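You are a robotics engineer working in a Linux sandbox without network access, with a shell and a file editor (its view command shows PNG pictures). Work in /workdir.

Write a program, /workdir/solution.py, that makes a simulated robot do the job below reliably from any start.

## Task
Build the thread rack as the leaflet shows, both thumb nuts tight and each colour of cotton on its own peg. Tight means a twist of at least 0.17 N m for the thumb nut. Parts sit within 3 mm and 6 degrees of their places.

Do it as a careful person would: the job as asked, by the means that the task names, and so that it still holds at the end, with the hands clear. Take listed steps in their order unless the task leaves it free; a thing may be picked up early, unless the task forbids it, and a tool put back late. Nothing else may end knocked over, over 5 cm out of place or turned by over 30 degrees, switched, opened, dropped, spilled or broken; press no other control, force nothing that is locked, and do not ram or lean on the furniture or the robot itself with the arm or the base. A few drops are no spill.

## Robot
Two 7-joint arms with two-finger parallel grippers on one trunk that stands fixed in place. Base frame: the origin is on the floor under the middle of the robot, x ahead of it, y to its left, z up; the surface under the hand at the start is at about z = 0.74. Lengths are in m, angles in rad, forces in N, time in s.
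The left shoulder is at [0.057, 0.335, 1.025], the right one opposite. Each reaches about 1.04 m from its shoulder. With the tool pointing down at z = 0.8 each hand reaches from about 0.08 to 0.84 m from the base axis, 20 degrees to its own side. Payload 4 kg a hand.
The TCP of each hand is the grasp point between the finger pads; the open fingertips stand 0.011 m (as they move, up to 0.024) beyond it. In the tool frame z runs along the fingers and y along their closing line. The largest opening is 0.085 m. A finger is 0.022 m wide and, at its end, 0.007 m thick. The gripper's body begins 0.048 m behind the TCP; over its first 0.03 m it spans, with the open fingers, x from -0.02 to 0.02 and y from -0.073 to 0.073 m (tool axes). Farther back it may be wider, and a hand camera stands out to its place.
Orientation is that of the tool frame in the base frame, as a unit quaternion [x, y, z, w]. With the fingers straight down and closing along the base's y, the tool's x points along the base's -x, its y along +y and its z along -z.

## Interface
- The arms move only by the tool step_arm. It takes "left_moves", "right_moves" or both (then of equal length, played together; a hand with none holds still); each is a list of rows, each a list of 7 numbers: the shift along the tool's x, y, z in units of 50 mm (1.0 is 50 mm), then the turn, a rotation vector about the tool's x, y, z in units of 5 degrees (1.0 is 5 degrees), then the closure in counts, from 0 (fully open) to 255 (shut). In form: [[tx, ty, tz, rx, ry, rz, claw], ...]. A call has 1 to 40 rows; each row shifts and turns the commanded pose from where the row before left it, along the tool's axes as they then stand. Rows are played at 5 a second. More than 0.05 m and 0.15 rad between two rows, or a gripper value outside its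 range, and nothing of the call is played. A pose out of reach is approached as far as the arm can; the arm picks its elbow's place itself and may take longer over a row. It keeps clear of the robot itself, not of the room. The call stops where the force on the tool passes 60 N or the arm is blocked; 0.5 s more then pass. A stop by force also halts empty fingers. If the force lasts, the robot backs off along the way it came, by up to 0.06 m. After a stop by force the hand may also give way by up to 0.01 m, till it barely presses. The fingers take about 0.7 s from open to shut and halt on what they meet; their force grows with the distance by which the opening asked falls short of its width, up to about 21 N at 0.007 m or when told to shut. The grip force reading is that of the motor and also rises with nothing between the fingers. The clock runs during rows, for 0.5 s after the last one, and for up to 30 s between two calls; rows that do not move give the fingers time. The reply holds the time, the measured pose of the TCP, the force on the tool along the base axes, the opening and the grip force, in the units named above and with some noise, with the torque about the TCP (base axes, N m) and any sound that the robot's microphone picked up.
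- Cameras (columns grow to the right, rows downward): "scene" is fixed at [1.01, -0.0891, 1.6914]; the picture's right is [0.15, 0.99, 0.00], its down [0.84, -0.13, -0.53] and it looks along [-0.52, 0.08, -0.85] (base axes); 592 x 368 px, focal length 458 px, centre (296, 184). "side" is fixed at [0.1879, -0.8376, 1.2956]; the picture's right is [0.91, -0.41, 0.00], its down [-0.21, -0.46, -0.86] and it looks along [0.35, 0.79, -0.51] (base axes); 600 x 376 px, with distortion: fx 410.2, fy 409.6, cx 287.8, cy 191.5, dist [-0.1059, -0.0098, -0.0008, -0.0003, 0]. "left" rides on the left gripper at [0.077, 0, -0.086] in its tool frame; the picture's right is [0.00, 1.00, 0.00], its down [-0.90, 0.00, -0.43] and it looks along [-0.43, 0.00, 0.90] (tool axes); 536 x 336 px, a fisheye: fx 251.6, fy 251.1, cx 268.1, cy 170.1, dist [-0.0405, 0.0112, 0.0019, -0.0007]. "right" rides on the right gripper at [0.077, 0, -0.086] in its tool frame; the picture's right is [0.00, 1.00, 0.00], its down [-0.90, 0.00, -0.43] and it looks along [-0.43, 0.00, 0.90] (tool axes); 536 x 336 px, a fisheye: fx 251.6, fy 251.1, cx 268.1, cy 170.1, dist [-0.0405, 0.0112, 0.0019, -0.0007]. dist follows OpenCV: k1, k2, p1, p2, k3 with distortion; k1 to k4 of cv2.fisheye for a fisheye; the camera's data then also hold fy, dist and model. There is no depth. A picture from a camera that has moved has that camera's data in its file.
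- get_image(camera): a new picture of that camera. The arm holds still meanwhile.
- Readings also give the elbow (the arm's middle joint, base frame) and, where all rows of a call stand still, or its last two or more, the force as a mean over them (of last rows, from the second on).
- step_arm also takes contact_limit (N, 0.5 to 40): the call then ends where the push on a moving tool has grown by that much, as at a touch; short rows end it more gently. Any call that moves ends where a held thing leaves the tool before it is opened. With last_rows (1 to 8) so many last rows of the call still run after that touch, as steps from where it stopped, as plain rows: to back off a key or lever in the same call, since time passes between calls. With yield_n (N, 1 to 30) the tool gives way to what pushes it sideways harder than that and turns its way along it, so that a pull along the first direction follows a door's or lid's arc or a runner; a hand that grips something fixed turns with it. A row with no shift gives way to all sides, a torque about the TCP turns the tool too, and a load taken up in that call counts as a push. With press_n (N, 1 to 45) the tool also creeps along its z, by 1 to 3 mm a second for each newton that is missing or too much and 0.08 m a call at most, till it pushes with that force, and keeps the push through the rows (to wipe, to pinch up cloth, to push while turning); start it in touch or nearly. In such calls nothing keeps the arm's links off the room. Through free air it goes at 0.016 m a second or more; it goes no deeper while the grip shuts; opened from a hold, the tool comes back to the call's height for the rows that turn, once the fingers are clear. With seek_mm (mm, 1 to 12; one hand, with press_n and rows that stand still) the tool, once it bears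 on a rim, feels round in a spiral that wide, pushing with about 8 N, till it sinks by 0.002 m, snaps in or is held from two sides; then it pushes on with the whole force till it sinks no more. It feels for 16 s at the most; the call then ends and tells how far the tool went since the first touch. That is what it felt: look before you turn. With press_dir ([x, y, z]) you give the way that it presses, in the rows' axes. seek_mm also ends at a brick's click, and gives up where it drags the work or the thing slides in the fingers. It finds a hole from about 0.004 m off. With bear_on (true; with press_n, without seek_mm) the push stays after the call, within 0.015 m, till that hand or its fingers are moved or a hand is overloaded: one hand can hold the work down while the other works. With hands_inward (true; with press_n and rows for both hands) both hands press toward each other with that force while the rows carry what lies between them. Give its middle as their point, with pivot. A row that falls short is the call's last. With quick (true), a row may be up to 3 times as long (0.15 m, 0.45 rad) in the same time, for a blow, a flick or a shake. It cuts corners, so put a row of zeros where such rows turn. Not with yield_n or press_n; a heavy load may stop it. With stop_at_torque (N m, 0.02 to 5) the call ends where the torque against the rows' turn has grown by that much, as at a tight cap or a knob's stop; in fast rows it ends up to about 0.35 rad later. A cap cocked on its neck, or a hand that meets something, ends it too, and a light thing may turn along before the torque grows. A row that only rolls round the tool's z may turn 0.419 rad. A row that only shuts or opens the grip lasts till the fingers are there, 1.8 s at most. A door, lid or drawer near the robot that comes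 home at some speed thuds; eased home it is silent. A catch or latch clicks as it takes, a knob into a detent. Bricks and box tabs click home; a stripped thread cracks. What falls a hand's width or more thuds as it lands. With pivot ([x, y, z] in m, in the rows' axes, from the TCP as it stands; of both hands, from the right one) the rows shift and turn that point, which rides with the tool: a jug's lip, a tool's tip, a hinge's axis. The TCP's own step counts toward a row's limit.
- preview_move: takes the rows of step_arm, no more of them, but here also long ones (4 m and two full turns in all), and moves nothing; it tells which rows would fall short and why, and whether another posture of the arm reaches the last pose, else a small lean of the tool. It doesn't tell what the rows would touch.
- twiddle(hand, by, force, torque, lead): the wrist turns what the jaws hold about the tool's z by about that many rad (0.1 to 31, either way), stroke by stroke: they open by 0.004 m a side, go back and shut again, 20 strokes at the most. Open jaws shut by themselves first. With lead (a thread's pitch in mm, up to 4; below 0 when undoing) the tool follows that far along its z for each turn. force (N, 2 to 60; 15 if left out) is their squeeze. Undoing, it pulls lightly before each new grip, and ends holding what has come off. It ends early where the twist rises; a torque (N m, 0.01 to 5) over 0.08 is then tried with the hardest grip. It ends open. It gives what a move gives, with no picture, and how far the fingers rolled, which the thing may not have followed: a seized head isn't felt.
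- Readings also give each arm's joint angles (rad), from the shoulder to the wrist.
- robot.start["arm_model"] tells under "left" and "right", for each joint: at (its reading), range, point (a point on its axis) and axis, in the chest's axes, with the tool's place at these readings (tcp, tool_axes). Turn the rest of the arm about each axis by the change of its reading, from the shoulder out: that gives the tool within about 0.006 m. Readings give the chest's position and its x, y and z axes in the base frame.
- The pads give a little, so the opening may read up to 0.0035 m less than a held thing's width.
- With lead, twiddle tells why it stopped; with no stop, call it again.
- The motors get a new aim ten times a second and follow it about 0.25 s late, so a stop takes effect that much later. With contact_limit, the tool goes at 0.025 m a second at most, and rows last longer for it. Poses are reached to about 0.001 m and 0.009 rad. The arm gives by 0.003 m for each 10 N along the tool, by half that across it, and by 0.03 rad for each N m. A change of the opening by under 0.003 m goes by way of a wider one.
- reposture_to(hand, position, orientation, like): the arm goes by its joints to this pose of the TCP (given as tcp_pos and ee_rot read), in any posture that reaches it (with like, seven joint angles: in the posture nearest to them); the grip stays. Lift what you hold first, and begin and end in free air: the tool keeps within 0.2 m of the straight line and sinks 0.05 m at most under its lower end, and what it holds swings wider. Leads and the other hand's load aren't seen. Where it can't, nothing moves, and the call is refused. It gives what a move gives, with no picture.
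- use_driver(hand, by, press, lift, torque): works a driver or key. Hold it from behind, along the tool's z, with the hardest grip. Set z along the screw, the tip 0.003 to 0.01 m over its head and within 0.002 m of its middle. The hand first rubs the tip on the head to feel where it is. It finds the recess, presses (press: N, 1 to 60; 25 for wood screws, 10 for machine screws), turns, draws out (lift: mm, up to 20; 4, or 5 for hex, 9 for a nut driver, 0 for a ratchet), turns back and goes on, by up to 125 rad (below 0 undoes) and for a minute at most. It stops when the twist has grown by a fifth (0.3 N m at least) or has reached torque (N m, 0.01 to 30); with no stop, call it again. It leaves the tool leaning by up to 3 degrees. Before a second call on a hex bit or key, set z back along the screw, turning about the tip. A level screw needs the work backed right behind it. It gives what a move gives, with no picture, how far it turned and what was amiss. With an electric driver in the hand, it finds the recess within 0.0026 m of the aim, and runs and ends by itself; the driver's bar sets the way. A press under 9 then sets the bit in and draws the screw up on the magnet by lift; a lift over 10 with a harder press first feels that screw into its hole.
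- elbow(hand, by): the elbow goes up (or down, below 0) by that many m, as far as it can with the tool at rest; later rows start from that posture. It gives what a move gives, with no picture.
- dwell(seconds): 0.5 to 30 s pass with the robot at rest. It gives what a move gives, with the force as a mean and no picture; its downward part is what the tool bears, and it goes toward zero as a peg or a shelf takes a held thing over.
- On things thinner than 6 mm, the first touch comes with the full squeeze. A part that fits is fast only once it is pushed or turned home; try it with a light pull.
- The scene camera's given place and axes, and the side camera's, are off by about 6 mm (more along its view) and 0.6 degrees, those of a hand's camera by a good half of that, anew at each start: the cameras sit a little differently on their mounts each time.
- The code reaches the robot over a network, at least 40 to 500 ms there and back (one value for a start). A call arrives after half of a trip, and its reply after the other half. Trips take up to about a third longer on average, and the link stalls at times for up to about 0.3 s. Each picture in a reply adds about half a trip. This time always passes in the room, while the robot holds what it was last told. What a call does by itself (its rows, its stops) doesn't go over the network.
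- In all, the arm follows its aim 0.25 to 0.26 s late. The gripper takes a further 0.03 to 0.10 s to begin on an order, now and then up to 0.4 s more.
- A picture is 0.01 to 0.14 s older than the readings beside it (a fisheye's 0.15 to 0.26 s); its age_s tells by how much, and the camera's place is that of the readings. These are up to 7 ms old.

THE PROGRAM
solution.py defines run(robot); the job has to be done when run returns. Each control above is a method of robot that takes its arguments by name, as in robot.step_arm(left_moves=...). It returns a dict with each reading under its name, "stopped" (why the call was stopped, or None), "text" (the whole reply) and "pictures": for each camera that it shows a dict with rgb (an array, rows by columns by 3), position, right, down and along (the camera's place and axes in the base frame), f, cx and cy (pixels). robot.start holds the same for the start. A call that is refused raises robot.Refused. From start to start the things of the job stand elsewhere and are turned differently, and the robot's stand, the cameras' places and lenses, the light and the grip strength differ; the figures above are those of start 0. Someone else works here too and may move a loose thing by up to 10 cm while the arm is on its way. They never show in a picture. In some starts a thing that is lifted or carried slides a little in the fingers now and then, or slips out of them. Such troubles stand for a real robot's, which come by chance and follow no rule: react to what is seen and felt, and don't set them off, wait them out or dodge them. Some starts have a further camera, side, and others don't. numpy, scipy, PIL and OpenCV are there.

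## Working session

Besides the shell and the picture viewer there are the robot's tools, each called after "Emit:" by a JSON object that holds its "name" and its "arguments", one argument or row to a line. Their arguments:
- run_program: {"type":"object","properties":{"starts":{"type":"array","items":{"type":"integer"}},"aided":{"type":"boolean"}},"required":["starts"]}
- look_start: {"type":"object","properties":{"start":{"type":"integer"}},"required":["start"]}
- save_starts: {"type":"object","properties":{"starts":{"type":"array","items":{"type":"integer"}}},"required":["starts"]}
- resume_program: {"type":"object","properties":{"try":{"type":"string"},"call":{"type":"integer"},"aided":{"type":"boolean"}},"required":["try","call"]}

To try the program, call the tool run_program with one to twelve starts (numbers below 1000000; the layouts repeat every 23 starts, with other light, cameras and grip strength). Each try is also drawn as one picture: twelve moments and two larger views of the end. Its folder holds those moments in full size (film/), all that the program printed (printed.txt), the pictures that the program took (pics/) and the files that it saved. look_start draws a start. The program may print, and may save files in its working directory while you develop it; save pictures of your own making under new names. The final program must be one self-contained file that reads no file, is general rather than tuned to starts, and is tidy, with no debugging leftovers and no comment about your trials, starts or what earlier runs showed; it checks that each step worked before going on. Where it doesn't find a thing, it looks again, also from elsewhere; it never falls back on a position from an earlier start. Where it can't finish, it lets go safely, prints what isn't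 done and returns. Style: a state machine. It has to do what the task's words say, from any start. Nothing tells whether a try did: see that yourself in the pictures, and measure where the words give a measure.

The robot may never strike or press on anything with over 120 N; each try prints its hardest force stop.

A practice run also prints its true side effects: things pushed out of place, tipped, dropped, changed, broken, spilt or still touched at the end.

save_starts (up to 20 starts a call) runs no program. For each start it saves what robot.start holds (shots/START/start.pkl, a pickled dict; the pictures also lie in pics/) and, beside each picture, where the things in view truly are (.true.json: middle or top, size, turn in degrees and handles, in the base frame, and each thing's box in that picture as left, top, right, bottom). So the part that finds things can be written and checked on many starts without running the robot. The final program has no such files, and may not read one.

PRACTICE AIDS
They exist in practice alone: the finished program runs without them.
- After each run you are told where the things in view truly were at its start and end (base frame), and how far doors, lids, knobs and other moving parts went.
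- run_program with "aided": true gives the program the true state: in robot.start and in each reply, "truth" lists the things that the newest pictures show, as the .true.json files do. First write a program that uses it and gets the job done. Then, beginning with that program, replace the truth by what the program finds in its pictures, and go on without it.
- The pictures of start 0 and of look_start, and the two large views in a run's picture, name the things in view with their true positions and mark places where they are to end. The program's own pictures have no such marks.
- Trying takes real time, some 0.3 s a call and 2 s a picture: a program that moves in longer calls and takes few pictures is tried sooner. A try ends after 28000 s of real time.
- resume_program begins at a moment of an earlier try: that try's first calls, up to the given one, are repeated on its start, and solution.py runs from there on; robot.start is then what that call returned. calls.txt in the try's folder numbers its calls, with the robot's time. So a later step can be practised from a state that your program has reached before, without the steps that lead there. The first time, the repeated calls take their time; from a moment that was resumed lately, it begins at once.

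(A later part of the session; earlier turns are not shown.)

Emit:
{"name": "run_program", "arguments": {
  "starts": [46,47,50,55,57,58,60,85,63,64,67,68],
  "aided": false
}}

```text
start 46: the program ran to its end; ended at 1351 s after 754 calls; force stops 0; side effects: none; picture: runs/022_start46/film.png
truly, at the start (base frame, m): rack base middle [0.608, -0.041, 0.753], turned 2.0 degrees; red cotton reel middle [0.36, 0.251, 0.76], turned 168.0 degrees; orange cotton reel middle [0.368, 0.342, 0.76], turned -61.0 degrees; yellow cotton reel middle [0.396, 0.031, 0.76], turned 21.0 degrees; pink cotton reel middle [0.726, 0.242, 0.76], turned 141.0 degrees; green cotton reel middle [0.455, 0.033, 0.76], turned -75.0 degrees; teal cotton reel middle [0.466, 0.216, 0.776], turned -62.0 degrees; blue cotton reel middle [0.55, 0.256, 0.776], turned -29.0 degrees; purple cotton reel middle [0.371, -0.044, 0.76], turned -147.0 degrees; white cotton reel middle [0.541, 0.114, 0.76], turned 15.0 degrees; grey cotton reel middle [0.405, 0.391, 0.76], turned 1.0 degrees; brown cotton reel middle [0.734, 0.336, 0.753], turned 84.0 degrees; black cotton reel middle [0.57, 0.403, 0.76], turned 166.0 degrees; dark tie bar middle [0.6, 0.255, 0.761], turned -90.0 degrees; stepped side middle [0.612, -0.353, 0.836], turned 167.0 degrees; stepped side middle [0.667, -0.365, 0.836], turned 167.0 degrees
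truly, at the end (base frame, m): rack base middle [0.608, -0.041, 0.753], turned 2.0 degrees; red cotton reel middle [0.545, -0.111, 0.814], turned 94.0 degrees; orange cotton reel middle [0.589, -0.109, 0.814], turned 157.0 degrees; yellow cotton reel middle [0.632, -0.108, 0.814], turned -96.0 degrees; pink cotton reel middle [0.677, -0.106, 0.814], turned 51.0 degrees; green cotton reel middle [0.543, -0.058, 0.842], turned -73.0 degrees; teal cotton reel middle [0.587, -0.056, 0.842], turned -178.0 degrees; blue cotton reel middle [0.63, -0.055, 0.842], turned -40.0 degrees; purple cotton reel middle [0.675, -0.051, 0.842], turned -113.0 degrees; white cotton reel middle [0.541, -0.006, 0.87], turned -86.0 degrees; grey cotton reel middle [0.585, -0.004, 0.87], turned -84.0 degrees; brown cotton reel middle [0.628, -0.002, 0.87], turned 4.0 degrees; black cotton reel middle [0.672, 0.0, 0.87], turned 76.0 degrees; dark tie bar middle [0.606, 0.037, 0.917], turned 2.0 degrees; stepped side middle [0.508, -0.045, 0.842], turned 2.0 degrees; stepped side middle [0.708, -0.037, 0.842], turned 2.0 degrees
brown reel: the left hand was stopped on its way: stopped in row 5 (left hand): the arm was blocked (upper arm on something outside); the commanded pose is now the measured one
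green reel: the green reel did not go into its place
yellow reel: the yellow reel is not where it was
The rack is built and both thumb nuts are tight.

start 47: the program ran to its end; ended at 1373 s after 735 calls; force stops 0; side effects: none; picture: runs/022_start47/film.png
truly, at the start (base frame, m): rack base middle [0.682, 0.062, 0.753], turned 56.0 degrees; red cotton reel middle [0.636, 0.306, 0.76], turned -126.0 degrees; orange cotton reel middle [0.427, 0.124, 0.776], turned 50.0 degrees; yellow cotton reel middle [0.592, 0.414, 0.76], turned -164.0 degrees; pink cotton reel middle [0.515, 0.203, 0.776], turned -85.0 degrees; green cotton reel middle [0.524, 0.096, 0.753], turned 41.0 degrees; teal cotton reel middle [0.366, 0.294, 0.776], turned 110.0 degrees; blue cotton reel middle [0.339, 0.236, 0.776], turned -25.0 degrees; purple cotton reel middle [0.508, 0.449, 0.76], turned 56.0 degrees; white cotton reel middle [0.368, 0.137, 0.776], turned -161.0 degrees; grey cotton reel middle [0.397, 0.063, 0.76], turned -50.0 degrees; brown cotton reel middle [0.395, 0.177, 0.776], turned 124.0 degrees; black cotton reel middle [0.297, 0.285, 0.76], turned 172.0 degrees; dark tie bar middle [0.501, 0.289, 0.761], turned -48.0 degrees; stepped side middle [0.878, -0.126, 0.836], turned -136.0 degrees; stepped side middle [0.919, -0.086, 0.836], turned -136.0 degrees
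truly, at the end (base frame, m): rack base middle [0.682, 0.062, 0.753], turned 56.0 degrees; red cotton reel middle [0.701, -0.03, 0.814], turned 146.0 degrees; orange cotton reel middle [0.725, 0.006, 0.814], turned 110.0 degrees; yellow cotton reel middle [0.75, 0.042, 0.814], turned -136.0 degrees; pink cotton reel middle [0.775, 0.079, 0.814], turned -27.0 degrees; green cotton reel middle [0.656, 0.0, 0.842], turned 3.0 degrees; teal cotton reel middle [0.68, 0.037, 0.842], turned 38.0 degrees; blue cotton reel middle [0.705, 0.073, 0.842], turned 66.0 degrees; purple cotton reel middle [0.73, 0.11, 0.842], turned -35.0 degrees; white cotton reel middle [0.615, 0.029, 0.87], turned -170.0 degrees; grey cotton reel middle [0.639, 0.066, 0.87], turned -36.0 degrees; brown cotton reel middle [0.663, 0.102, 0.87], turned 78.0 degrees; black cotton reel middle [0.687, 0.138, 0.87], turned 82.0 degrees; dark tie bar middle [0.618, 0.106, 0.917], turned 56.0 degrees; stepped side middle [0.626, -0.02, 0.842], turned 56.0 degrees; stepped side middle [0.738, 0.144, 0.842], turned 56.0 degrees
tie bar: the tie bar is not where it was
The rack is built and both thumb nuts are tight.

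start 50: the program ran to its end; ended at 2829 s after 1055 calls; force stops 0; side effects: none; picture: runs/022_start50/film.png
truly, at the start (base frame, m): rack base middle [0.701, -0.048, 0.753], turned -48.0 degrees; red cotton reel middle [0.648, 0.281, 0.76], turned -158.0 degrees; orange cotton reel middle [0.554, 0.245, 0.776], turned 119.0 degrees; yellow cotton reel middle [0.552, -0.119, 0.76], turned 56.0 degrees; pink cotton reel middle [0.728, 0.127, 0.76], turned -21.0 degrees; green cotton reel middle [0.612, -0.162, 0.76], turned 151.0 degrees; teal cotton reel middle [0.306, 0.073, 0.76], turned -106.0 degrees; blue cotton reel middle [0.441, 0.071, 0.776], turned 78.0 degrees; purple cotton reel middle [0.374, 0.231, 0.76], turned 73.0 degrees; white cotton reel middle [0.433, 0.003, 0.776], turned -90.0 degrees; grey cotton reel middle [0.383, 0.12, 0.776], turned 14.0 degrees; brown cotton reel middle [0.576, 0.329, 0.76], turned 160.0 degrees; black cotton reel middle [0.502, -0.085, 0.76], turned 0.0 degrees; dark tie bar middle [0.527, 0.18, 0.761], turned -45.0 degrees; stepped side middle [0.948, -0.203, 0.836], turned -132.0 degrees; stepped side middle [0.986, -0.16, 0.836], turned -132.0 degrees
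truly, at the end (base frame, m): rack base middle [0.701, -0.048, 0.753], turned -48.0 degrees; red cotton reel middle [0.608, -0.041, 0.814], turned -149.0 degrees; orange cotton reel middle [0.639, -0.075, 0.814], turned 113.0 degrees; yellow cotton reel middle [0.667, -0.107, 0.814], turned 80.0 degrees; pink cotton reel middle [0.697, -0.14, 0.814], turned 50.0 degrees; green cotton reel middle [0.646, -0.008, 0.842], turned 116.0 degrees; teal cotton reel middle [0.676, -0.04, 0.842], turned -110.0 degrees; blue cotton reel middle [0.705, -0.073, 0.842], turned 113.0 degrees; purple cotton reel middle [0.735, -0.106, 0.842], turned -21.0 degrees; white cotton reel middle [0.686, 0.026, 0.87], turned -6.0 degrees; grey cotton reel middle [0.715, -0.007, 0.87], turned -66.0 degrees; brown cotton reel middle [0.744, -0.039, 0.87], turned 148.0 degrees; black cotton reel middle [0.773, -0.072, 0.87], turned 84.0 degrees; dark tie bar middle [0.761, 0.004, 0.917], turned -48.0 degrees; stepped side middle [0.768, -0.123, 0.842], turned -48.0 degrees; stepped side middle [0.635, 0.027, 0.842], turned -48.0 degrees
middle rail: the rail is not where it was
CAP [2829.2, 1056, 360]

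start 55: the program ran to its end; ended at 1395 s after 709 calls; force stops 0; side effects: none; picture: runs/022_start55/film.png
truly, at the start (base frame, m): rack base middle [0.659, 0.061, 0.753], turned -48.0 degrees; red cotton reel middle [0.751, 0.164, 0.76], turned 24.0 degrees; orange cotton reel middle [0.503, 0.211, 0.776], turned 131.0 degrees; yellow cotton reel middle [0.534, 0.431, 0.753], turned -37.0 degrees; pink cotton reel middle [0.421, 0.239, 0.776], turned 121.0 degrees; green cotton reel middle [0.441, 0.137, 0.776], turned -180.0 degrees; teal cotton reel middle [0.603, 0.329, 0.76], turned -9.0 degrees; blue cotton reel middle [0.317, 0.146, 0.76], turned -106.0 degrees; purple cotton reel middle [0.373, 0.208, 0.776], turned 158.0 degrees; white cotton reel middle [0.248, 0.193, 0.76], turned -122.0 degrees; grey cotton reel middle [0.47, 0.489, 0.753], turned -37.0 degrees; brown cotton reel middle [0.46, -0.012, 0.76], turned 108.0 degrees; black cotton reel middle [0.685, 0.233, 0.76], turned 162.0 degrees; dark tie bar middle [0.491, 0.286, 0.761], turned -45.0 degrees; stepped side middle [0.934, -0.134, 0.836], turned -145.0 degrees; stepped side middle [0.981, -0.101, 0.836], turned -145.0 degrees
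truly, at the end (base frame, m): rack base middle [0.659, 0.061, 0.753], turned -48.0 degrees; red cotton reel middle [0.566, 0.067, 0.814], turned 141.0 degrees; orange cotton reel middle [0.596, 0.034, 0.814], turned 102.0 degrees; yellow cotton reel middle [0.624, 0.001, 0.814], turned -121.0 degrees; pink cotton reel middle [0.654, -0.032, 0.814], turned 105.0 degrees; green cotton reel middle [0.604, 0.1, 0.842], turned -168.0 degrees; teal cotton reel middle [0.633, 0.068, 0.842], turned -10.0 degrees; blue cotton reel middle [0.662, 0.036, 0.842], turned 75.0 degrees; purple cotton reel middle [0.693, 0.003, 0.842], turned 172.0 degrees; white cotton reel middle [0.643, 0.134, 0.87], turned -108.0 degrees; grey cotton reel middle [0.672, 0.102, 0.87], turned -81.0 degrees; brown cotton reel middle [0.701, 0.07, 0.87], turned 31.0 degrees; black cotton reel middle [0.73, 0.038, 0.87], turned 175.0 degrees; dark tie bar middle [0.717, 0.113, 0.917], turned -48.0 degrees; stepped side middle [0.591, 0.135, 0.842], turned -48.0 degrees; stepped side middle [0.726, -0.013, 0.842], turned -48.0 degrees
The rack is built and both thumb nuts are tight.

start 57: the program ran to its end; ended at 1814 s after 1090 calls; force stops 0; side effects: none; picture: runs/022_start57/film.png
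truly, at the start (base frame, m): rack base middle [0.605, -0.052, 0.753], turned 49.0 degrees; red cotton reel middle [0.738, 0.138, 0.76], turned -23.0 degrees; orange cotton reel middle [0.518, 0.083, 0.776], turned -2.0 degrees; yellow cotton reel middle [0.697, 0.102, 0.76], turned -149.0 degrees; pink cotton reel middle [0.432, -0.03, 0.76], turned 38.0 degrees; green cotton reel middle [0.39, 0.179, 0.776], turned 64.0 degrees; teal cotton reel middle [0.605, 0.163, 0.776], turned -121.0 degrees; blue cotton reel middle [0.259, 0.188, 0.76], turned -26.0 degrees; purple cotton reel middle [0.34, 0.21, 0.776], turned 53.0 degrees; white cotton reel middle [0.602, 0.281, 0.76], turned 149.0 degrees; grey cotton reel middle [0.541, 0.367, 0.76], turned -155.0 degrees; brown cotton reel middle [0.499, 0.14, 0.776], turned -95.0 degrees; black cotton reel middle [0.453, 0.099, 0.776], turned -146.0 degrees; dark tie bar middle [0.491, 0.216, 0.761], turned -45.0 degrees; stepped side middle [0.911, -0.178, 0.836], turned -144.0 degrees; stepped side middle [0.957, -0.145, 0.836], turned -144.0 degrees
truly, at the end (base frame, m): rack base middle [0.605, -0.052, 0.753], turned 49.0 degrees; red cotton reel middle [0.738, 0.138, 0.76], turned -23.0 degrees; orange cotton reel middle [0.518, 0.083, 0.776], turned -2.0 degrees; yellow cotton reel middle [0.697, 0.102, 0.76], turned -149.0 degrees; pink cotton reel middle [0.432, -0.03, 0.76], turned 38.0 degrees; green cotton reel middle [0.39, 0.179, 0.776], turned 64.0 degrees; teal cotton reel middle [0.605, 0.163, 0.776], turned -121.0 degrees; blue cotton reel middle [0.259, 0.188, 0.76], turned -26.0 degrees; purple cotton reel middle [0.34, 0.21, 0.776], turned 53.0 degrees; white cotton reel middle [0.602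, 0.281, 0.76], turned 149.0 degrees; grey cotton reel middle [0.541, 0.367, 0.76], turned -155.0 degrees; brown cotton reel middle [0.499, 0.14, 0.776], turned -95.0 degrees; black cotton reel middle [0.453, 0.099, 0.776], turned -146.0 degrees; dark tie bar middle [0.491, 0.216, 0.761], turned -45.0 degrees; stepped side middle [0.54, -0.128, 0.842], turned 49.0 degrees; stepped side middle [0.671, 0.023, 0.842], turned 49.0 degrees
left side: the side is not where it was
right side: the side is not where it was
top rail: the rail could not be grasped
top rail: no top rail is in sight
top rail: no top rail is in sight
top rail: the rail could not be grasped
top rail: no way was found to carry the top rail
top rail: no way was found to carry the top rail
top rail: no way was found to carry the top rail
top rail: no way was found to carry the top rail
top rail: no way was found to carry the top rail
Not done, or not in place: top rail, white reel, grey reel, brown reel, black reel, green reel, teal reel, blue reel, purple reel, red reel, orange reel, yellow reel, pink reel, tie bar, left thumb nut, right thumb nut

start 58: the program ran to its end; ended at 1162 s after 648 calls; force stops 0; side effects: none; picture: runs/022_start58/film.png
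truly, at the start (base frame, m): rack base middle [0.476, -0.411, 0.753], turned -93.0 degrees; red cotton reel middle [0.421, 0.006, 0.76], turned -47.0 degrees; orange cotton reel middle [0.356, -0.01, 0.76], turned 66.0 degrees; yellow cotton reel middle [0.262, -0.04, 0.76], turned 148.0 degrees; pink cotton reel middle [0.269, -0.176, 0.76], turned -176.0 degrees; green cotton reel middle [0.292, -0.472, 0.76], turned 46.0 degrees; teal cotton reel middle [0.616, -0.027, 0.76], turned 6.0 degrees; blue cotton reel middle [0.46, -0.167, 0.776], turned -69.0 degrees; purple cotton reel middle [0.616, -0.351, 0.76], turned 162.0 degrees; white cotton reel middle [0.288, -0.396, 0.76], turned -39.0 degrees; grey cotton reel middle [0.586, -0.228, 0.776], turned 92.0 degrees; brown cotton reel middle [0.631, -0.113, 0.753], turned -91.0 degrees; black cotton reel middle [0.388, -0.158, 0.776], turned -130.0 degrees; dark tie bar middle [0.5, -0.145, 0.761], turned -90.0 degrees; stepped side middle [0.526, -0.713, 0.836], turned 173.0 degrees; stepped side middle [0.583, -0.72, 0.836], turned 173.0 degrees
truly, at the end (base frame, m): rack base middle [0.476, -0.411, 0.753], turned -93.0 degrees; red cotton reel middle [0.415, -0.343, 0.814], turned -142.0 degrees; orange cotton reel middle [0.413, -0.386, 0.814], turned -27.0 degrees; yellow cotton reel middle [0.41, -0.43, 0.814], turned 131.0 degrees; pink cotton reel middle [0.408, -0.473, 0.814], turned 46.0 degrees; green cotton reel middle [0.467, -0.345, 0.842], turned 69.0 degrees; teal cotton reel middle [0.464, -0.389, 0.842], turned -4.0 degrees; blue cotton reel middle [0.463, -0.432, 0.842], turned -86.0 degrees; purple cotton reel middle [0.461, -0.477, 0.842], turned -126.0 degrees; white cotton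 reel middle [0.518, -0.348, 0.87], turned 18.0 degrees; grey cotton reel middle [0.515, -0.392, 0.87], turned -6.0 degrees; brown cotton reel middle [0.514, -0.435, 0.87], turned -155.0 degrees; black cotton reel middle [0.512, -0.479, 0.87], turned 92.0 degrees; dark tie bar middle [0.555, -0.415, 0.917], turned 88.0 degrees; stepped side middle [0.481, -0.31, 0.842], turned -93.0 degrees; stepped side middle [0.472, -0.511, 0.842], turned -93.0 degrees
The rack is built and both thumb nuts are tight.

start 60: the program ran to its end; ended at 1666 s after 884 calls; force stops 0; side effects: none; picture: runs/022_start60/film.png
truly, at the start (base frame, m): rack base middle [0.653, 0.134, 0.753], turned -43.0 degrees; red cotton reel middle [0.738, 0.24, 0.76], turned 116.0 degrees; orange cotton reel middle [0.314, 0.195, 0.76], turned 21.0 degrees; yellow cotton reel middle [0.568, 0.448, 0.76], turned 92.0 degrees; pink cotton reel middle [0.689, 0.316, 0.76], turned -162.0 degrees; green cotton reel middle [0.648, 0.356, 0.76], turned -40.0 degrees; teal cotton reel middle [0.513, 0.501, 0.76], turned 10.0 degrees; blue cotton reel middle [0.421, 0.268, 0.776], turned -81.0 degrees; purple cotton reel middle [0.586, -0.015, 0.76], turned -28.0 degrees; white cotton reel middle [0.321, 0.392, 0.76], turned 30.0 degrees; grey cotton reel middle [0.466, 0.317, 0.776], turned -25.0 degrees; brown cotton reel middle [0.276, 0.349, 0.76], turned -12.0 degrees; black cotton reel middle [0.462, 0.479, 0.776], turned 177.0 degrees; dark tie bar middle [0.491, 0.357, 0.761], turned -45.0 degrees; stepped side middle [0.94, -0.032, 0.836], turned -132.0 degrees; stepped side middle [0.978, 0.01, 0.836], turned -132.0 degrees
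truly, at the end (base frame, m): rack base middle [0.653, 0.134, 0.753], turned -43.0 degrees; red cotton reel middle [0.559, 0.131, 0.814], turned 130.0 degrees; orange cotton reel middle [0.591, 0.101, 0.814], turned -117.0 degrees; yellow cotton reel middle [0.623, 0.071, 0.814], turned 91.0 degrees; pink cotton reel middle [0.655, 0.041, 0.814], turned -58.0 degrees; green cotton reel middle [0.596, 0.17, 0.842], turned -11.0 degrees; teal cotton reel middle [0.628, 0.139, 0.842], turned 10.0 degrees; blue cotton reel middle [0.66, 0.11, 0.842], turned 40.0 degrees; purple cotton reel middle [0.693, 0.08, 0.842], turned -14.0 degrees; white cotton reel middle [0.632, 0.207, 0.87], turned 149.0 degrees; grey cotton reel middle [0.664, 0.176, 0.87], turned -137.0 degrees; brown cotton reel middle [0.696, 0.147, 0.87], turned 122.0 degrees; black cotton reel middle [0.729, 0.116, 0.87], turned 41.0 degrees; dark tie bar middle [0.707, 0.189, 0.917], turned -43.0 degrees; stepped side middle [0.58, 0.202, 0.842], turned -43.0 degrees; stepped side middle [0.726, 0.065, 0.842], turned -43.0 degrees
left thumb nut: the thumb nut did not come up
left thumb nut: the thumb nut did not come up
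left thumb nut: the thumb nut did not come up
right thumb nut: the thumb nut could not be grasped
right thumb nut: the thumb nut could not be grasped
right thumb nut: the thumb nut could not be grasped
right thumb nut: the thumb nut could not be grasped
right thumb nut: the thumb nut could not be grasped
right thumb nut: the thumb nut could not be grasped
right thumb nut: the thumb nut could not be grasped
right thumb nut: the thumb nut could not be grasped
right thumb nut: the thumb nut could not be grasped
Not done, or not in place: right thumb nut

start 85: the program ran to its end; ended at 498 s after 233 calls; force stops 0; side effects: none; picture: runs/022_start85/film.png
truly, at the start (base frame, m): rack base middle [0.708, 0.117, 0.753], turned -41.0 degrees; red cotton reel middle [0.368, 0.355, 0.76], turned 80.0 degrees; orange cotton reel middle [0.444, 0.093, 0.76], turned 154.0 degrees; yellow cotton reel middle [0.545, 0.03, 0.76], turned -52.0 degrees; pink cotton reel middle [0.529, 0.291, 0.776], turned 121.0 degrees; green cotton reel middle [0.524, 0.177, 0.776], turned -166.0 degrees; teal cotton reel middle [0.398, 0.204, 0.776], turned 138.0 degrees; blue cotton reel middle [0.339, 0.188, 0.76], turned -60.0 degrees; purple cotton reel middle [0.559, -0.023, 0.76], turned 149.0 degrees; white cotton reel middle [0.412, 0.411, 0.76], turned -179.0 degrees; grey cotton reel middle [0.298, 0.298, 0.76], turned -19.0 degrees; brown cotton reel middle [0.499, 0.058, 0.76], turned -141.0 degrees; black cotton reel middle [0.402, 0.291, 0.776], turned 32.0 degrees; dark tie bar middle [0.57, 0.447, 0.758], turned 9.0 degrees; stepped side middle [0.973, -0.081, 0.836], turned -141.0 degrees; stepped side middle [1.018, -0.045, 0.836], turned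 -141.0 degrees
truly, at the end (base frame, m): rack base middle [0.708, 0.117, 0.753], turned -41.0 degrees; red cotton reel middle [0.368, 0.355, 0.76], turned 80.0 degrees; orange cotton reel middle [0.444, 0.093, 0.76], turned 154.0 degrees; yellow cotton reel middle [0.545, 0.03, 0.76], turned -52.0 degrees; pink cotton reel middle [0.529, 0.291, 0.776], turned 121.0 degrees; green cotton reel middle [0.524, 0.177, 0.776], turned -166.0 degrees; teal cotton reel middle [0.398, 0.204, 0.776], turned 138.0 degrees; blue cotton reel middle [0.339, 0.188, 0.76], turned -60.0 degrees; purple cotton reel middle [0.559, -0.023, 0.76], turned 149.0 degrees; white cotton reel middle [0.412, 0.411, 0.76], turned -179.0 degrees; grey cotton reel middle [0.298, 0.298, 0.76], turned -19.0 degrees; brown cotton reel middle [0.499, 0.058, 0.76], turned -141.0 degrees; black cotton reel middle [0.402, 0.291, 0.776], turned 32.0 degrees; dark tie bar middle [0.57, 0.447, 0.758], turned 9.0 degrees; stepped side middle [0.973, -0.081, 0.836], turned -141.0 degrees; stepped side middle [1.018, -0.045, 0.836], turned -142.0 degrees
left side: the right hand was stopped on its way: it touches something
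left side: the right hand was stopped on its way: it touches something
left side: the right hand was stopped on its way: it touches something
left side: the right hand was stopped on its way: it touches something
left side: the right hand was stopped on its way: it touches something
left side: the right hand was stopped on its way: it touches something
left side: the right hand was stopped on its way: it touches something
left side: the right hand was stopped on its way: it touches something
left side: the right hand was stopped on its way: it touches something
Not done, or not in place: left side, right side, bottom rail, middle rail, top rail, white reel, grey reel, brown reel, black reel, green reel, teal reel, blue reel, purple reel, red reel, orange reel, yellow reel, pink reel, tie bar, left thumb nut, right thumb nut

start 63: the program ran to its end; ended at 1367 s after 663 calls; force stops 0; side effects: none; picture: runs/022_start63/film.png
truly, at the start (base frame, m): rack base middle [0.411, -0.383, 0.753], turned -88.0 degrees; red cotton reel middle [0.216, 0.032, 0.76], turned 154.0 degrees; orange cotton reel middle [0.216, -0.192, 0.76], turned 20.0 degrees; yellow cotton reel middle [0.582, -0.249, 0.753], turned 8.0 degrees; pink cotton reel middle [0.308, -0.149, 0.776], turned -40.0 degrees; green cotton reel middle [0.221, -0.252, 0.76], turned -20.0 degrees; teal cotton reel middle [0.407, -0.207, 0.776], turned 74.0 degrees; blue cotton reel middle [0.2, -0.019, 0.753], turned -88.0 degrees; purple cotton reel middle [0.492, 0.016, 0.776], turned -142.0 degrees; white cotton reel middle [0.367, 0.047, 0.76], turned 35.0 degrees; grey cotton reel middle [0.565, 0.01, 0.76], turned 97.0 degrees; brown cotton reel middle [0.561,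 -0.039, 0.76], turned -135.0 degrees; black cotton reel middle [0.271, -0.272, 0.76], turned 178.0 degrees; dark tie bar middle [0.45, -0.095, 0.761], turned -90.0 degrees; stepped side middle [0.469, -0.707, 0.836], turned 164.0 degrees; stepped side middle [0.524, -0.723, 0.836], turned 164.0 degrees
truly, at the end (base frame, m): rack base middle [0.411, -0.383, 0.753], turned -88.0 degrees; red cotton reel middle [0.344, -0.319, 0.814], turned 3.0 degrees; orange cotton reel middle [0.345, -0.363, 0.814], turned -21.0 degrees; yellow cotton reel middle [0.346, -0.407, 0.814], turned -25.0 degrees; pink cotton reel middle [0.347, -0.451, 0.814], turned -69.0 degrees; green cotton reel middle [0.396, -0.319, 0.842], turned 59.0 degrees; teal cotton reel middle [0.397, -0.362, 0.842], turned 31.0 degrees; blue cotton reel middle [0.398, -0.407, 0.842], turned -94.0 degrees; purple cotton reel middle [0.399, -0.45, 0.842], turned -125.0 degrees; white cotton reel middle [0.448, -0.316, 0.87], turned 8.0 degrees; grey cotton reel middle [0.449, -0.361, 0.87], turned 41.0 degrees; brown cotton reel middle [0.451, -0.404, 0.87], turned 138.0 degrees; black cotton reel middle [0.452, -0.448, 0.87], turned -104.0 degrees; dark tie bar middle [0.49, -0.382, 0.917], turned 91.0 degrees; stepped side middle [0.409, -0.284, 0.842], turned -88.0 degrees; stepped side middle [0.414, -0.483, 0.842], turned -88.0 degrees
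The rack is built and both thumb nuts are tight.

start 64: the program ran to its end; ended at 1192 s after 658 calls; force stops 0; side effects: none; picture: runs/022_start64/film.png
truly, at the start (base frame, m): rack base middle [0.455, -0.42, 0.753], turned -90.0 degrees; red cotton reel middle [0.4, -0.18, 0.776], turned 61.0 degrees; orange cotton reel middle [0.315, -0.081, 0.776], turned 112.0 degrees; yellow cotton reel middle [0.547, -0.012, 0.76], turned 180.0 degrees; pink cotton reel middle [0.309, -0.005, 0.76], turned -142.0 degrees; green cotton reel middle [0.301, -0.445, 0.76], turned 152.0 degrees; teal cotton reel middle [0.622, -0.046, 0.753], turned -91.0 degrees; blue cotton reel middle [0.296, -0.284, 0.76], turned 44.0 degrees; purple cotton reel middle [0.408, -0.011, 0.76], turned -44.0 degrees; white cotton reel middle [0.319, -0.359, 0.76], turned 110.0 degrees; grey cotton reel middle [0.606, -0.278, 0.76], turned 42.0 degrees; brown cotton reel middle [0.272, -0.148, 0.76], turned -66.0 degrees; black cotton reel middle [0.344, -0.179, 0.776], turned -83.0 degrees; dark tie bar middle [0.5, -0.145, 0.761], turned -90.0 degrees; stepped side middle [0.513, -0.688, 0.836], turned -178.0 degrees; stepped side middle [0.57, -0.686, 0.836], turned -178.0 degrees
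truly, at the end (base frame, m): rack base middle [0.455, -0.42, 0.753], turned -90.0 degrees; red cotton reel middle [0.391, -0.355, 0.814], turned 74.0 degrees; orange cotton reel middle [0.391, -0.398, 0.814], turned 35.0 degrees; yellow cotton reel middle [0.391, -0.443, 0.814], turned 89.0 degrees; pink cotton reel middle [0.39, -0.487, 0.814], turned 127.0 degrees; green cotton reel middle [0.442, -0.355, 0.842], turned -164.0 degrees; teal cotton reel middle [0.442, -0.398, 0.842], turned 63.0 degrees; blue cotton reel middle [0.441, -0.442, 0.842], turned -16.0 degrees; purple cotton reel middle [0.441, -0.486, 0.842], turned -138.0 degrees; white cotton reel middle [0.494, -0.355, 0.87], turned -12.0 degrees; grey cotton reel middle [0.494, -0.4, 0.87], turned -3.0 degrees; brown cotton reel middle [0.494, -0.443, 0.87], turned -132.0 degrees; black cotton reel middle [0.495, -0.486, 0.87], turned -145.0 degrees; dark tie bar middle [0.534, -0.421, 0.917], turned 90.0 degrees; stepped side middle [0.455, -0.32, 0.842], turned -90.0 degrees; stepped side middle [0.456, -0.52, 0.842], turned -90.0 degrees
The rack is built and both thumb nuts are tight.

start 67: the program ran to its end; ended at 1193 s after 680 calls; force stops 0; side effects: none; picture: runs/022_start67/film.png
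truly, at the start (base frame, m): rack base middle [0.466, -0.433, 0.753], turned -88.0 degrees; red cotton reel middle [0.468, -0.004, 0.76], turned -92.0 degrees; orange cotton reel middle [0.413, -0.292, 0.753], turned 11.0 degrees; yellow cotton reel middle [0.258, -0.201, 0.76], turned 156.0 degrees; pink cotton reel middle [0.373, -0.188, 0.776], turned 140.0 degrees; green cotton reel middle [0.542, -0.198, 0.776], turned 100.0 degrees; teal cotton reel middle [0.553, -0.011, 0.76], turned 67.0 degrees; blue cotton reel middle [0.626, -0.068, 0.76], turned 17.0 degrees; purple cotton reel middle [0.319, -0.009, 0.76], turned 162.0 degrees; white cotton reel middle [0.615, -0.422, 0.76], turned -135.0 degrees; grey cotton reel middle [0.417, -0.056, 0.776], turned -68.0 degrees; brown cotton reel middle [0.298, -0.364, 0.76], turned -163.0 degrees; black cotton reel middle [0.446, -0.153, 0.776], turned -147.0 degrees; dark tie bar middle [0.5, -0.145, 0.761], turned -90.0 degrees; stepped side middle [0.53, -0.762, 0.836], turned 178.0 degrees; stepped side middle [0.587, -0.765, 0.836], turned 178.0 degrees
truly, at the end (base frame, m): rack base middle [0.466, -0.433, 0.753], turned -88.0 degrees; red cotton reel middle [0.396, -0.371, 0.814], turned -179.0 degrees; orange cotton reel middle [0.398, -0.414, 0.814], turned -122.0 degrees; yellow cotton reel middle [0.4, -0.459, 0.814], turned -8.0 degrees; pink cotton reel middle [0.402, -0.502, 0.814], turned 26.0 degrees; green cotton reel middle [0.451, -0.369, 0.842], turned 101.0 degrees; teal cotton reel middle [0.452, -0.413, 0.842], turned -23.0 degrees; blue cotton reel middle [0.454, -0.456, 0.842], turned 9.0 degrees; purple cotton reel middle [0.456, -0.5, 0.842], turned 74.0 degrees; white cotton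 reel middle [0.503, -0.367, 0.87], turned -29.0 degrees; grey cotton reel middle [0.504, -0.411, 0.87], turned -128.0 degrees; brown cotton reel middle [0.506, -0.455, 0.87], turned 123.0 degrees; black cotton reel middle [0.507, -0.499, 0.87], turned 79.0 degrees; dark tie bar middle [0.545, -0.431, 0.917], turned 93.0 degrees; stepped side middle [0.462, -0.334, 0.842], turned -88.0 degrees; stepped side middle [0.47, -0.533, 0.842], turned -88.0 degrees
pink reel: the right hand was stopped on its way: stopped in row 8 (right hand): the held thing left the tool; the commanded pose is now the measured one
The rack is built and both thumb nuts are tight.

start 68: the program ran to its end; ended at 1955 s after 775 calls; force stops 0; side effects: none; picture: runs/022_start68/film.png
truly, at the start (base frame, m): rack base middle [0.689, 0.025, 0.753], turned -45.0 degrees; red cotton reel middle [0.559, -0.11, 0.76], turned -168.0 degrees; orange cotton reel middle [0.535, -0.017, 0.76], turned 178.0 degrees; yellow cotton reel middle [0.596, -0.073, 0.76], turned 37.0 degrees; pink cotton reel middle [0.666, 0.351, 0.76], turned 45.0 degrees; green cotton reel middle [0.599, 0.343, 0.76], turned -40.0 degrees; teal cotton reel middle [0.416, 0.346, 0.76], turned -88.0 degrees; blue cotton reel middle [0.309, 0.235, 0.76], turned 65.0 degrees; purple cotton reel middle [0.593, 0.123, 0.766], turned 51.0 degrees; white cotton reel middle [0.635, 0.301, 0.76], turned -6.0 degrees; grey cotton reel middle [0.432, 0.063, 0.776], turned 14.0 degrees; brown cotton reel middle [0.277, 0.199, 0.76], turned -51.0 degrees; black cotton reel middle [0.361, 0.083, 0.76], turned 150.0 degrees; dark tie bar middle [0.527, 0.251, 0.761], turned -45.0 degrees; stepped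 side middle [0.937, -0.143, 0.836], turned -130.0 degrees; stepped side middle [0.974, -0.099, 0.836], turned -130.0 degrees
truly, at the end (base frame, m): rack base middle [0.69, 0.025, 0.753], turned -45.0 degrees; red cotton reel middle [0.598, 0.025, 0.814], turned -156.0 degrees; orange cotton reel middle [0.628, -0.006, 0.814], turned -152.0 degrees; yellow cotton reel middle [0.658, -0.037, 0.814], turned 21.0 degrees; pink cotton reel middle [0.689, -0.069, 0.814], turned 107.0 degrees; green cotton reel middle [0.635, 0.061, 0.842], turned -12.0 degrees; teal cotton reel middle [0.665, 0.029, 0.842], turned -149.0 degrees; blue cotton reel middle [0.695, -0.001, 0.842], turned -28.0 degrees; purple cotton reel middle [0.726, -0.032, 0.842], turned 132.0 degrees; white cotton reel middle [0.672, 0.097, 0.87], turned 23.0 degrees; grey cotton reel middle [0.703, 0.066, 0.87], turned -61.0 degrees; brown cotton reel middle [0.732, 0.036, 0.87], turned -143.0 degrees; black cotton reel middle [0.763, 0.004, 0.87], turned -151.0 degrees; dark tie bar middle [0.745, 0.079, 0.917], turned -45.0 degrees; stepped side middle [0.62, 0.096, 0.842], turned -45.0 degrees; stepped side middle [0.76, -0.047, 0.842], turned -45.0 degrees
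right thumb nut: the right thumb nut turns without getting tight
The rack is built and both thumb nuts are tight.
```

```bash
cd /workdir; grep -vE "refit|locate|hold " runs/022_start85/notes.txt | sed -n 1,45p | cut -c1-200
```

```text
   0.0 c0 p0 == unfold base cpu 1
   3.9 c2 p0 afresh left [ 0.3  0.4  0.7  1.  -0.3  1.8 -2.8]
  12.8 c4 p0 afresh right [ 0.1  0.5 -0.7  0.9  0.4  1.8  2.5]
  20.9 c5 p0 == look_round base cpu 1
  54.2 c27 p10 == survey base cpu 7
 181.1 c108 p50 confirm side 0.38 0.69 822 [-3.4 -3.   0.  -0.  -0.   3.6]
 181.1 c108 p50 found side 1 [(0.32, [963, -50, 761], 90)]
 181.1 c108 p50 found rail 3 [(0.8, [873, -160, 775], 0), (0.45, [779, -169, 757], 153)]
 181.1 c108 p50 found tie bar 1 [(0.75, [569, 447, 756], 7)]
 181.1 c108 p50 found reel 12 [(0.77, [499, 58, 760], 0), (0.73, [339, 188, 761], 1), (0.73, [558, -22, 760], 0), (0.72, [412, 410, 760], 0), (0.72, [523, 178, 776], 0), (0.71, [401, 291, 776], 0), (0
 181.1 c108 p50 tumbled [(0.63, 764, 0), (0.64, 764, 0), (0.65, 765, 2)] [562.9 242.  765.1]
 181.1 c108 p50 tumbled [(0.66, 764, 0), (0.66, 764, 0), (0.67, 764, 5)] [630.5 302.8 764.6]
 181.1 c108 p50 found thumb nut 2 [(0.66, [630, 302, 764], 0), (0.64, [562, 241, 764], 0)]
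 181.1 c108 p50 == look_closer base cpu 45
 309.4 c178 p82 confirm side 0.64 0.64 659 [-0.2  0.4  0.  -0.   0.   0.1]
 309.4 c178 p82 confirm side 0.31 0.31 539 [-0.7  0.2  0.  -0.   0.   0.1]
 309.4 c178 p82 confirm rail 0.81 0.81 647 [-0.1  0.2 -0.   0.   0.   0.1]
 309.4 c178 p82 confirm reel 0.74 0.74 366 [ 0.3  0.3 -0.   0.   0.  -0. ]
 309.4 c178 p82 confirm reel 0.75 0.75 395 [ 0.6 -0.  -0.   0.  -0.  -0.1]
 309.4 c178 p82 confirm reel 0.68 0.68 387 [ 0.1 -0.1  0.  -0.   0.   0. ]
 309.4 c178 p82 confirm reel 0.72 0.72 363 [ 0.2  0.   0.   0.  -0.  -0. ]
 309.4 c178 p82 confirm reel 0.71 0.71 372 [0.  0.2 0.  0.  0.  0. ]
 309.4 c178 p82 confirm reel 0.71 0.71 350 [0.4 0.2 0.  0.  0.  0. ]
 309.4 c178 p82 confirm reel 0.68 0.68 392 [ 0.4  0.3 -0.   0.  -0.  -0. ]
 309.4 c178 p82 confirm reel 0.68 0.68 352 [ 0.6  0.2  0.  -0.   0.   0. ]
 309.4 c178 p82 confirm reel 0.68 0.67 414 [0.8 0.2 0.  0.  0.  0. ]
 309.4 c178 p82 confirm reel 0.69 0.69 375 [ 0.4  0.3  0.   0.   0.  -0. ]
 309.4 c178 p82 confirm reel 0.62 0.62 395 [ 0.2  0.   0.  -0.  -0.   0. ]
 309.4 c178 p82 confirm reel 0.60 0.59 393 [ 0.2  0.5  0.   0.  -0.  -0. ]
 309.4 c178 p82 confirm thumb nut 0.68 0.68 156 [ 0. -0.  0. -0.  0. -0.]
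 309.4 c178 p82 confirm thumb nut 0.63 0.64 156 [ 0.1  0.3  0.  -0.  -0.  -0. ]
 309.4 c178 p82 found rail 2 [(0.5, [770, -179, 753], 143)]
 309.4 c178 p82 found tie bar 1 [(0.77, [569, 447, 758], 6)]
 309.4 c178 p82 == choose base cpu 69
 309.4 c178 p82 == plan left side cpu 69
 309.4 c178 p82 plan left side right 10.09 pitch 85.44 grip [ 14.8  71.7 136.4] from [1017.3  -44.8  835.3] stop [669.5 -12.8 740. ]
 309.4 c178 p82 == pick left side cpu 71
 339.1 c181 p83 confirm side 0.50 0.53 78 [ 0.3 -0.9 -0.   0.   0.   0.2]
 343.1 c183 p83 TROUBLE the right hand was stopped on its way: it touches something
 343.1 c183 p83 == choose left side cpu 71
 343.1 c183 p83 == plan left side cpu 71
 343.1 c183 p83 plan left side right 12.35 pitch 75.44 grip [ 14.4  71.9 139.2] from [1017.6  -45.7  835.3] stop [586.  330.1 756. ]
 343.1 c183 p83 == pick left side cpu 73
 356.8 c187 p84 confirm side 0.51 0.54 64 [-0.1  0.7  0.  -0.  -0.   1. ]
 361.4 c189 p84 TROUBLE the right hand was stopped on its way: it touches something
```

```bash
cd /workdir; grep -E "==|TROUBLE|stroke|afresh|not there" runs/022_start50/notes.txt | awk '{ if (NR>1 && $1-p>60) print "   GAP", $1-p; p=$1; print }' | grep -B1 -A1 GAP | cut -c1-150 | head -70; tail -12 runs/022_start50/notes.txt | cut -c1-200
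```

```text
 129.3 c70 p30 not there right [ 0.8 -0.  -6.2  0.1  0.1  0.1] [ 0.7  1.  -0.2  1.   0.8  1.2 -1.6]
   GAP 66.3
 195.6 c111 p50 == look_closer base cpu 20
2779.8 c1043 p357 confirm thumb nut 0.47 0.47 42 [-0.2 -0.1  0.  -0.  -0.   0. ]
2782.7 c1044 p357 down None [-0.3  0.4  0.2 -0.   0.4 -0. ] [ 0.2  0.4 -0.1]
2784.2 c1045 p357 shut 24.10 [ 0.2 -0.   0.7]
2786.6 c1047 p358 hold thumb nut firm 0.46 24 [-0.8  0.1  0.  -0.  -0.  -0. ] loose 0.46 24 [-0.8  0.1  0.  -0.  -0.  -0. ]
2786.6 c1047 p358 == stop_over left thumb nut cpu 1200
2791.0 c1050 p359 hold thumb nut firm 0.32 24 [-0.5  0.1  0.  -0.1 -0.  -0. ] loose 0.32 24 [-0.5  0.1  0.  -0.1 -0.  -0. ]
2795.1 c1051 p359 lower [ 2.2  0.3  0.5 -0.1 -0.1  0.1] [ 1.  -0.2 -0.2] [0. 1. 2.]
2798.4 c1054 p360 confirm thumb nut 0.47 0.49 42 [ 2.8  0.8 -0.  -0.   0.  -0. ]
2798.4 c1054 p360 == plan left thumb nut cpu 1200
2798.4 c1054 p360 plan left thumb nut left 7.31 pitch 0.00 grip [-0.   0.  30.2] from [ 546.2 -108.5  748.6] stop [ 543.4 -109.2  740. ]
2798.4 c1054 p360 == pick left thumb nut cpu 1229
2829.2 c1056 p360 real 4902.23 began 05:27:24
```

```bash
cd /workdir; grep -E " plan |TROUBLE|found" runs/022_start50/notes.txt | grep -v "== plan" | grep -vE "reel (left|right)" | cut -c1-200 | head -24; grep -E "== pick" runs/022_start50/notes.txt | awk '{printf "%s:%s ", $1, $NF}' | cut -c1-900
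```

```text
 195.6 c111 p50 found rail 3 [(0.85, [745, -364, 759], 0), (0.83, [906, -249, 774], 0), (0.81, [861, -355, 775], 0)]
 195.6 c111 p50 found tie bar 1 [(0.84, [527, 179, 761], 0)]
 195.6 c111 p50 found reel 12 [(0.69, [612, -162, 759], 0), (0.68, [576, 328, 760], 0), (0.68, [502, -84, 760], 0), (0.68, [441, 70, 776], 0), (0.68, [554, 244, 776], 0), (0.67, [306, 72, 760], 0), (0
 195.6 c111 p50 found thumb nut 2 [(0.59, [537, -13, 755], 132), (0.57, [794, 79, 748], 0)]
 213.6 c115 p52 found thumb nut 1 [(0.61, [537, -13, 755], 132)]
 213.6 c115 p52 plan left side left 10.39 pitch 60.04 grip [ -0.  -93.4  32.9] from [ 986.5 -160.6  836.6] stop None
 254.0 c138 p60 plan right side right 9.56 pitch 60.16 grip [  8.1  74.6 140.1] from [ 948.4 -202.8  836.6] stop [697.6 -90.8 766. ]
 293.7 c155 p64 plan right side right 1.42 pitch 30.00 grip [ 0.  14.6 91.7] from [698.2 -90.6 856.5] stop None
 350.0 c191 p78 plan bottom rail right 2.45 pitch 0.00 grip [ 0.   0.  27.5] from [ 745.9 -364.7  759. ] stop None
 388.3 c215 p86 plan middle rail right 5.36 pitch 45.00 grip [20.8 -0.  26.8] from [ 906.4 -249.7  775. ] stop None
 393.6 c218 p87 TROUBLE the rail is not where it was
 411.6 c233 p94 found rail 1 [(0.82, [863, -275, 774], 0)]
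 411.6 c233 p94 plan middle rail right 5.13 pitch 30.00 grip [13.7  0.  29.8] from [ 861.8 -356.1  775. ] stop None
 447.6 c257 p102 plan top rail right 6.91 pitch 45.00 grip [ 0.2 -0.  28.2] from [ 863.1 -275.6  775. ] stop None
 917.2 c539 p200 plan tie bar left 5.75 pitch 30.00 grip [-13.2  -0.   27.9] from [527.1 179.9 761. ] stop None
 956.2 c562 p208 plan left thumb nut left 9.29 pitch 30.00 grip [-1.8  6.8 31.2] from [794.3  79.2 748.6] stop [ 543.4 -109.2  740. ]
1010.2 c575 p212 plan left thumb nut left 7.31 pitch 0.00 grip [-0.   0.  30.2] from [ 541.5 -109.9  748.7] stop [ 543.4 -109.2  740. ]
1059.5 c588 p216 plan left thumb nut left 7.29 pitch 0.00 grip [ 0.  -0.  30.2] from [ 543.6 -110.2  748.6] stop [618.4 149.4 756. ]
1108.8 c601 p220 plan left thumb nut left 7.27 pitch 0.00 grip [-0.   0.  30.2] from [620.3 149.9 764.6] stop [ 543.4 -109.2  740. ]
1148.3 c613 p224 plan left thumb nut left 7.29 pitch 0.00 grip [ 0.   0.  30.2] from [ 546.1 -110.2  748.6] stop [618.4 149.4 756. ]
1199.3 c626 p228 plan left thumb nut left 7.27 pitch 0.00 grip [-0.  -0.  30.2] from [619.  149.1 764.6] stop [ 543.4 -109.2  740. ]
1239.7 c639 p232 plan left thumb nut left 7.29 pitch 0.00 grip [-0.  -0.  30.2] from [ 543.4 -109.6  748.6] stop [618.4 149.4 756. ]
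1289.3 c652 p236 plan left thumb nut left 7.27 pitch 0.00 grip [ 0.   0.  30.2] from [619.4 149.2 764.6] stop [ 543.4 -109.2  740. ]
1332.8 c665 p240 plan left thumb nut left 7.29 pitch 0.00 grip [-0.   0.  30.2] from [ 544.7 -109.3  748.6] stop [618.4 149.4 756. ]
213.6:26 254.0:27 293.7:28 350.0:31 388.3:33 411.6:34 447.6:36 484.0:37 515.7:39 547.8:40 582.1:42 619.6:44 651.9:46 685.1:49 716.9:51 751.5:53 785.6:56 819.7:58 850.5:66 917.2:71 956.2:102 1010.2:132 1059.5:167 1108.8:187 1148.3:219 1199.3:239 1239.7:270 1289.3:294 1332.8:324 1383.0:352 1430.7:383 1481.3:412 1529.8:437 1576.3:464 1624.8:494 1674.8:520 1719.5:546 1766.1:570 1810.5:604 1859.5:632 1907.6:667 1957.6:695 2005.8:722 2053.5:751 2102.9:785 2153.2:814 2203.6:848 2253.2:877 2301.6:914 2352.2:945 2401.8:978 2452.3:1007 2502.6:1044 2552.5:1075 2602.4:1110 2653.3:1134 2698.0:1169 2748.2:1200 2798.4:1229 
```

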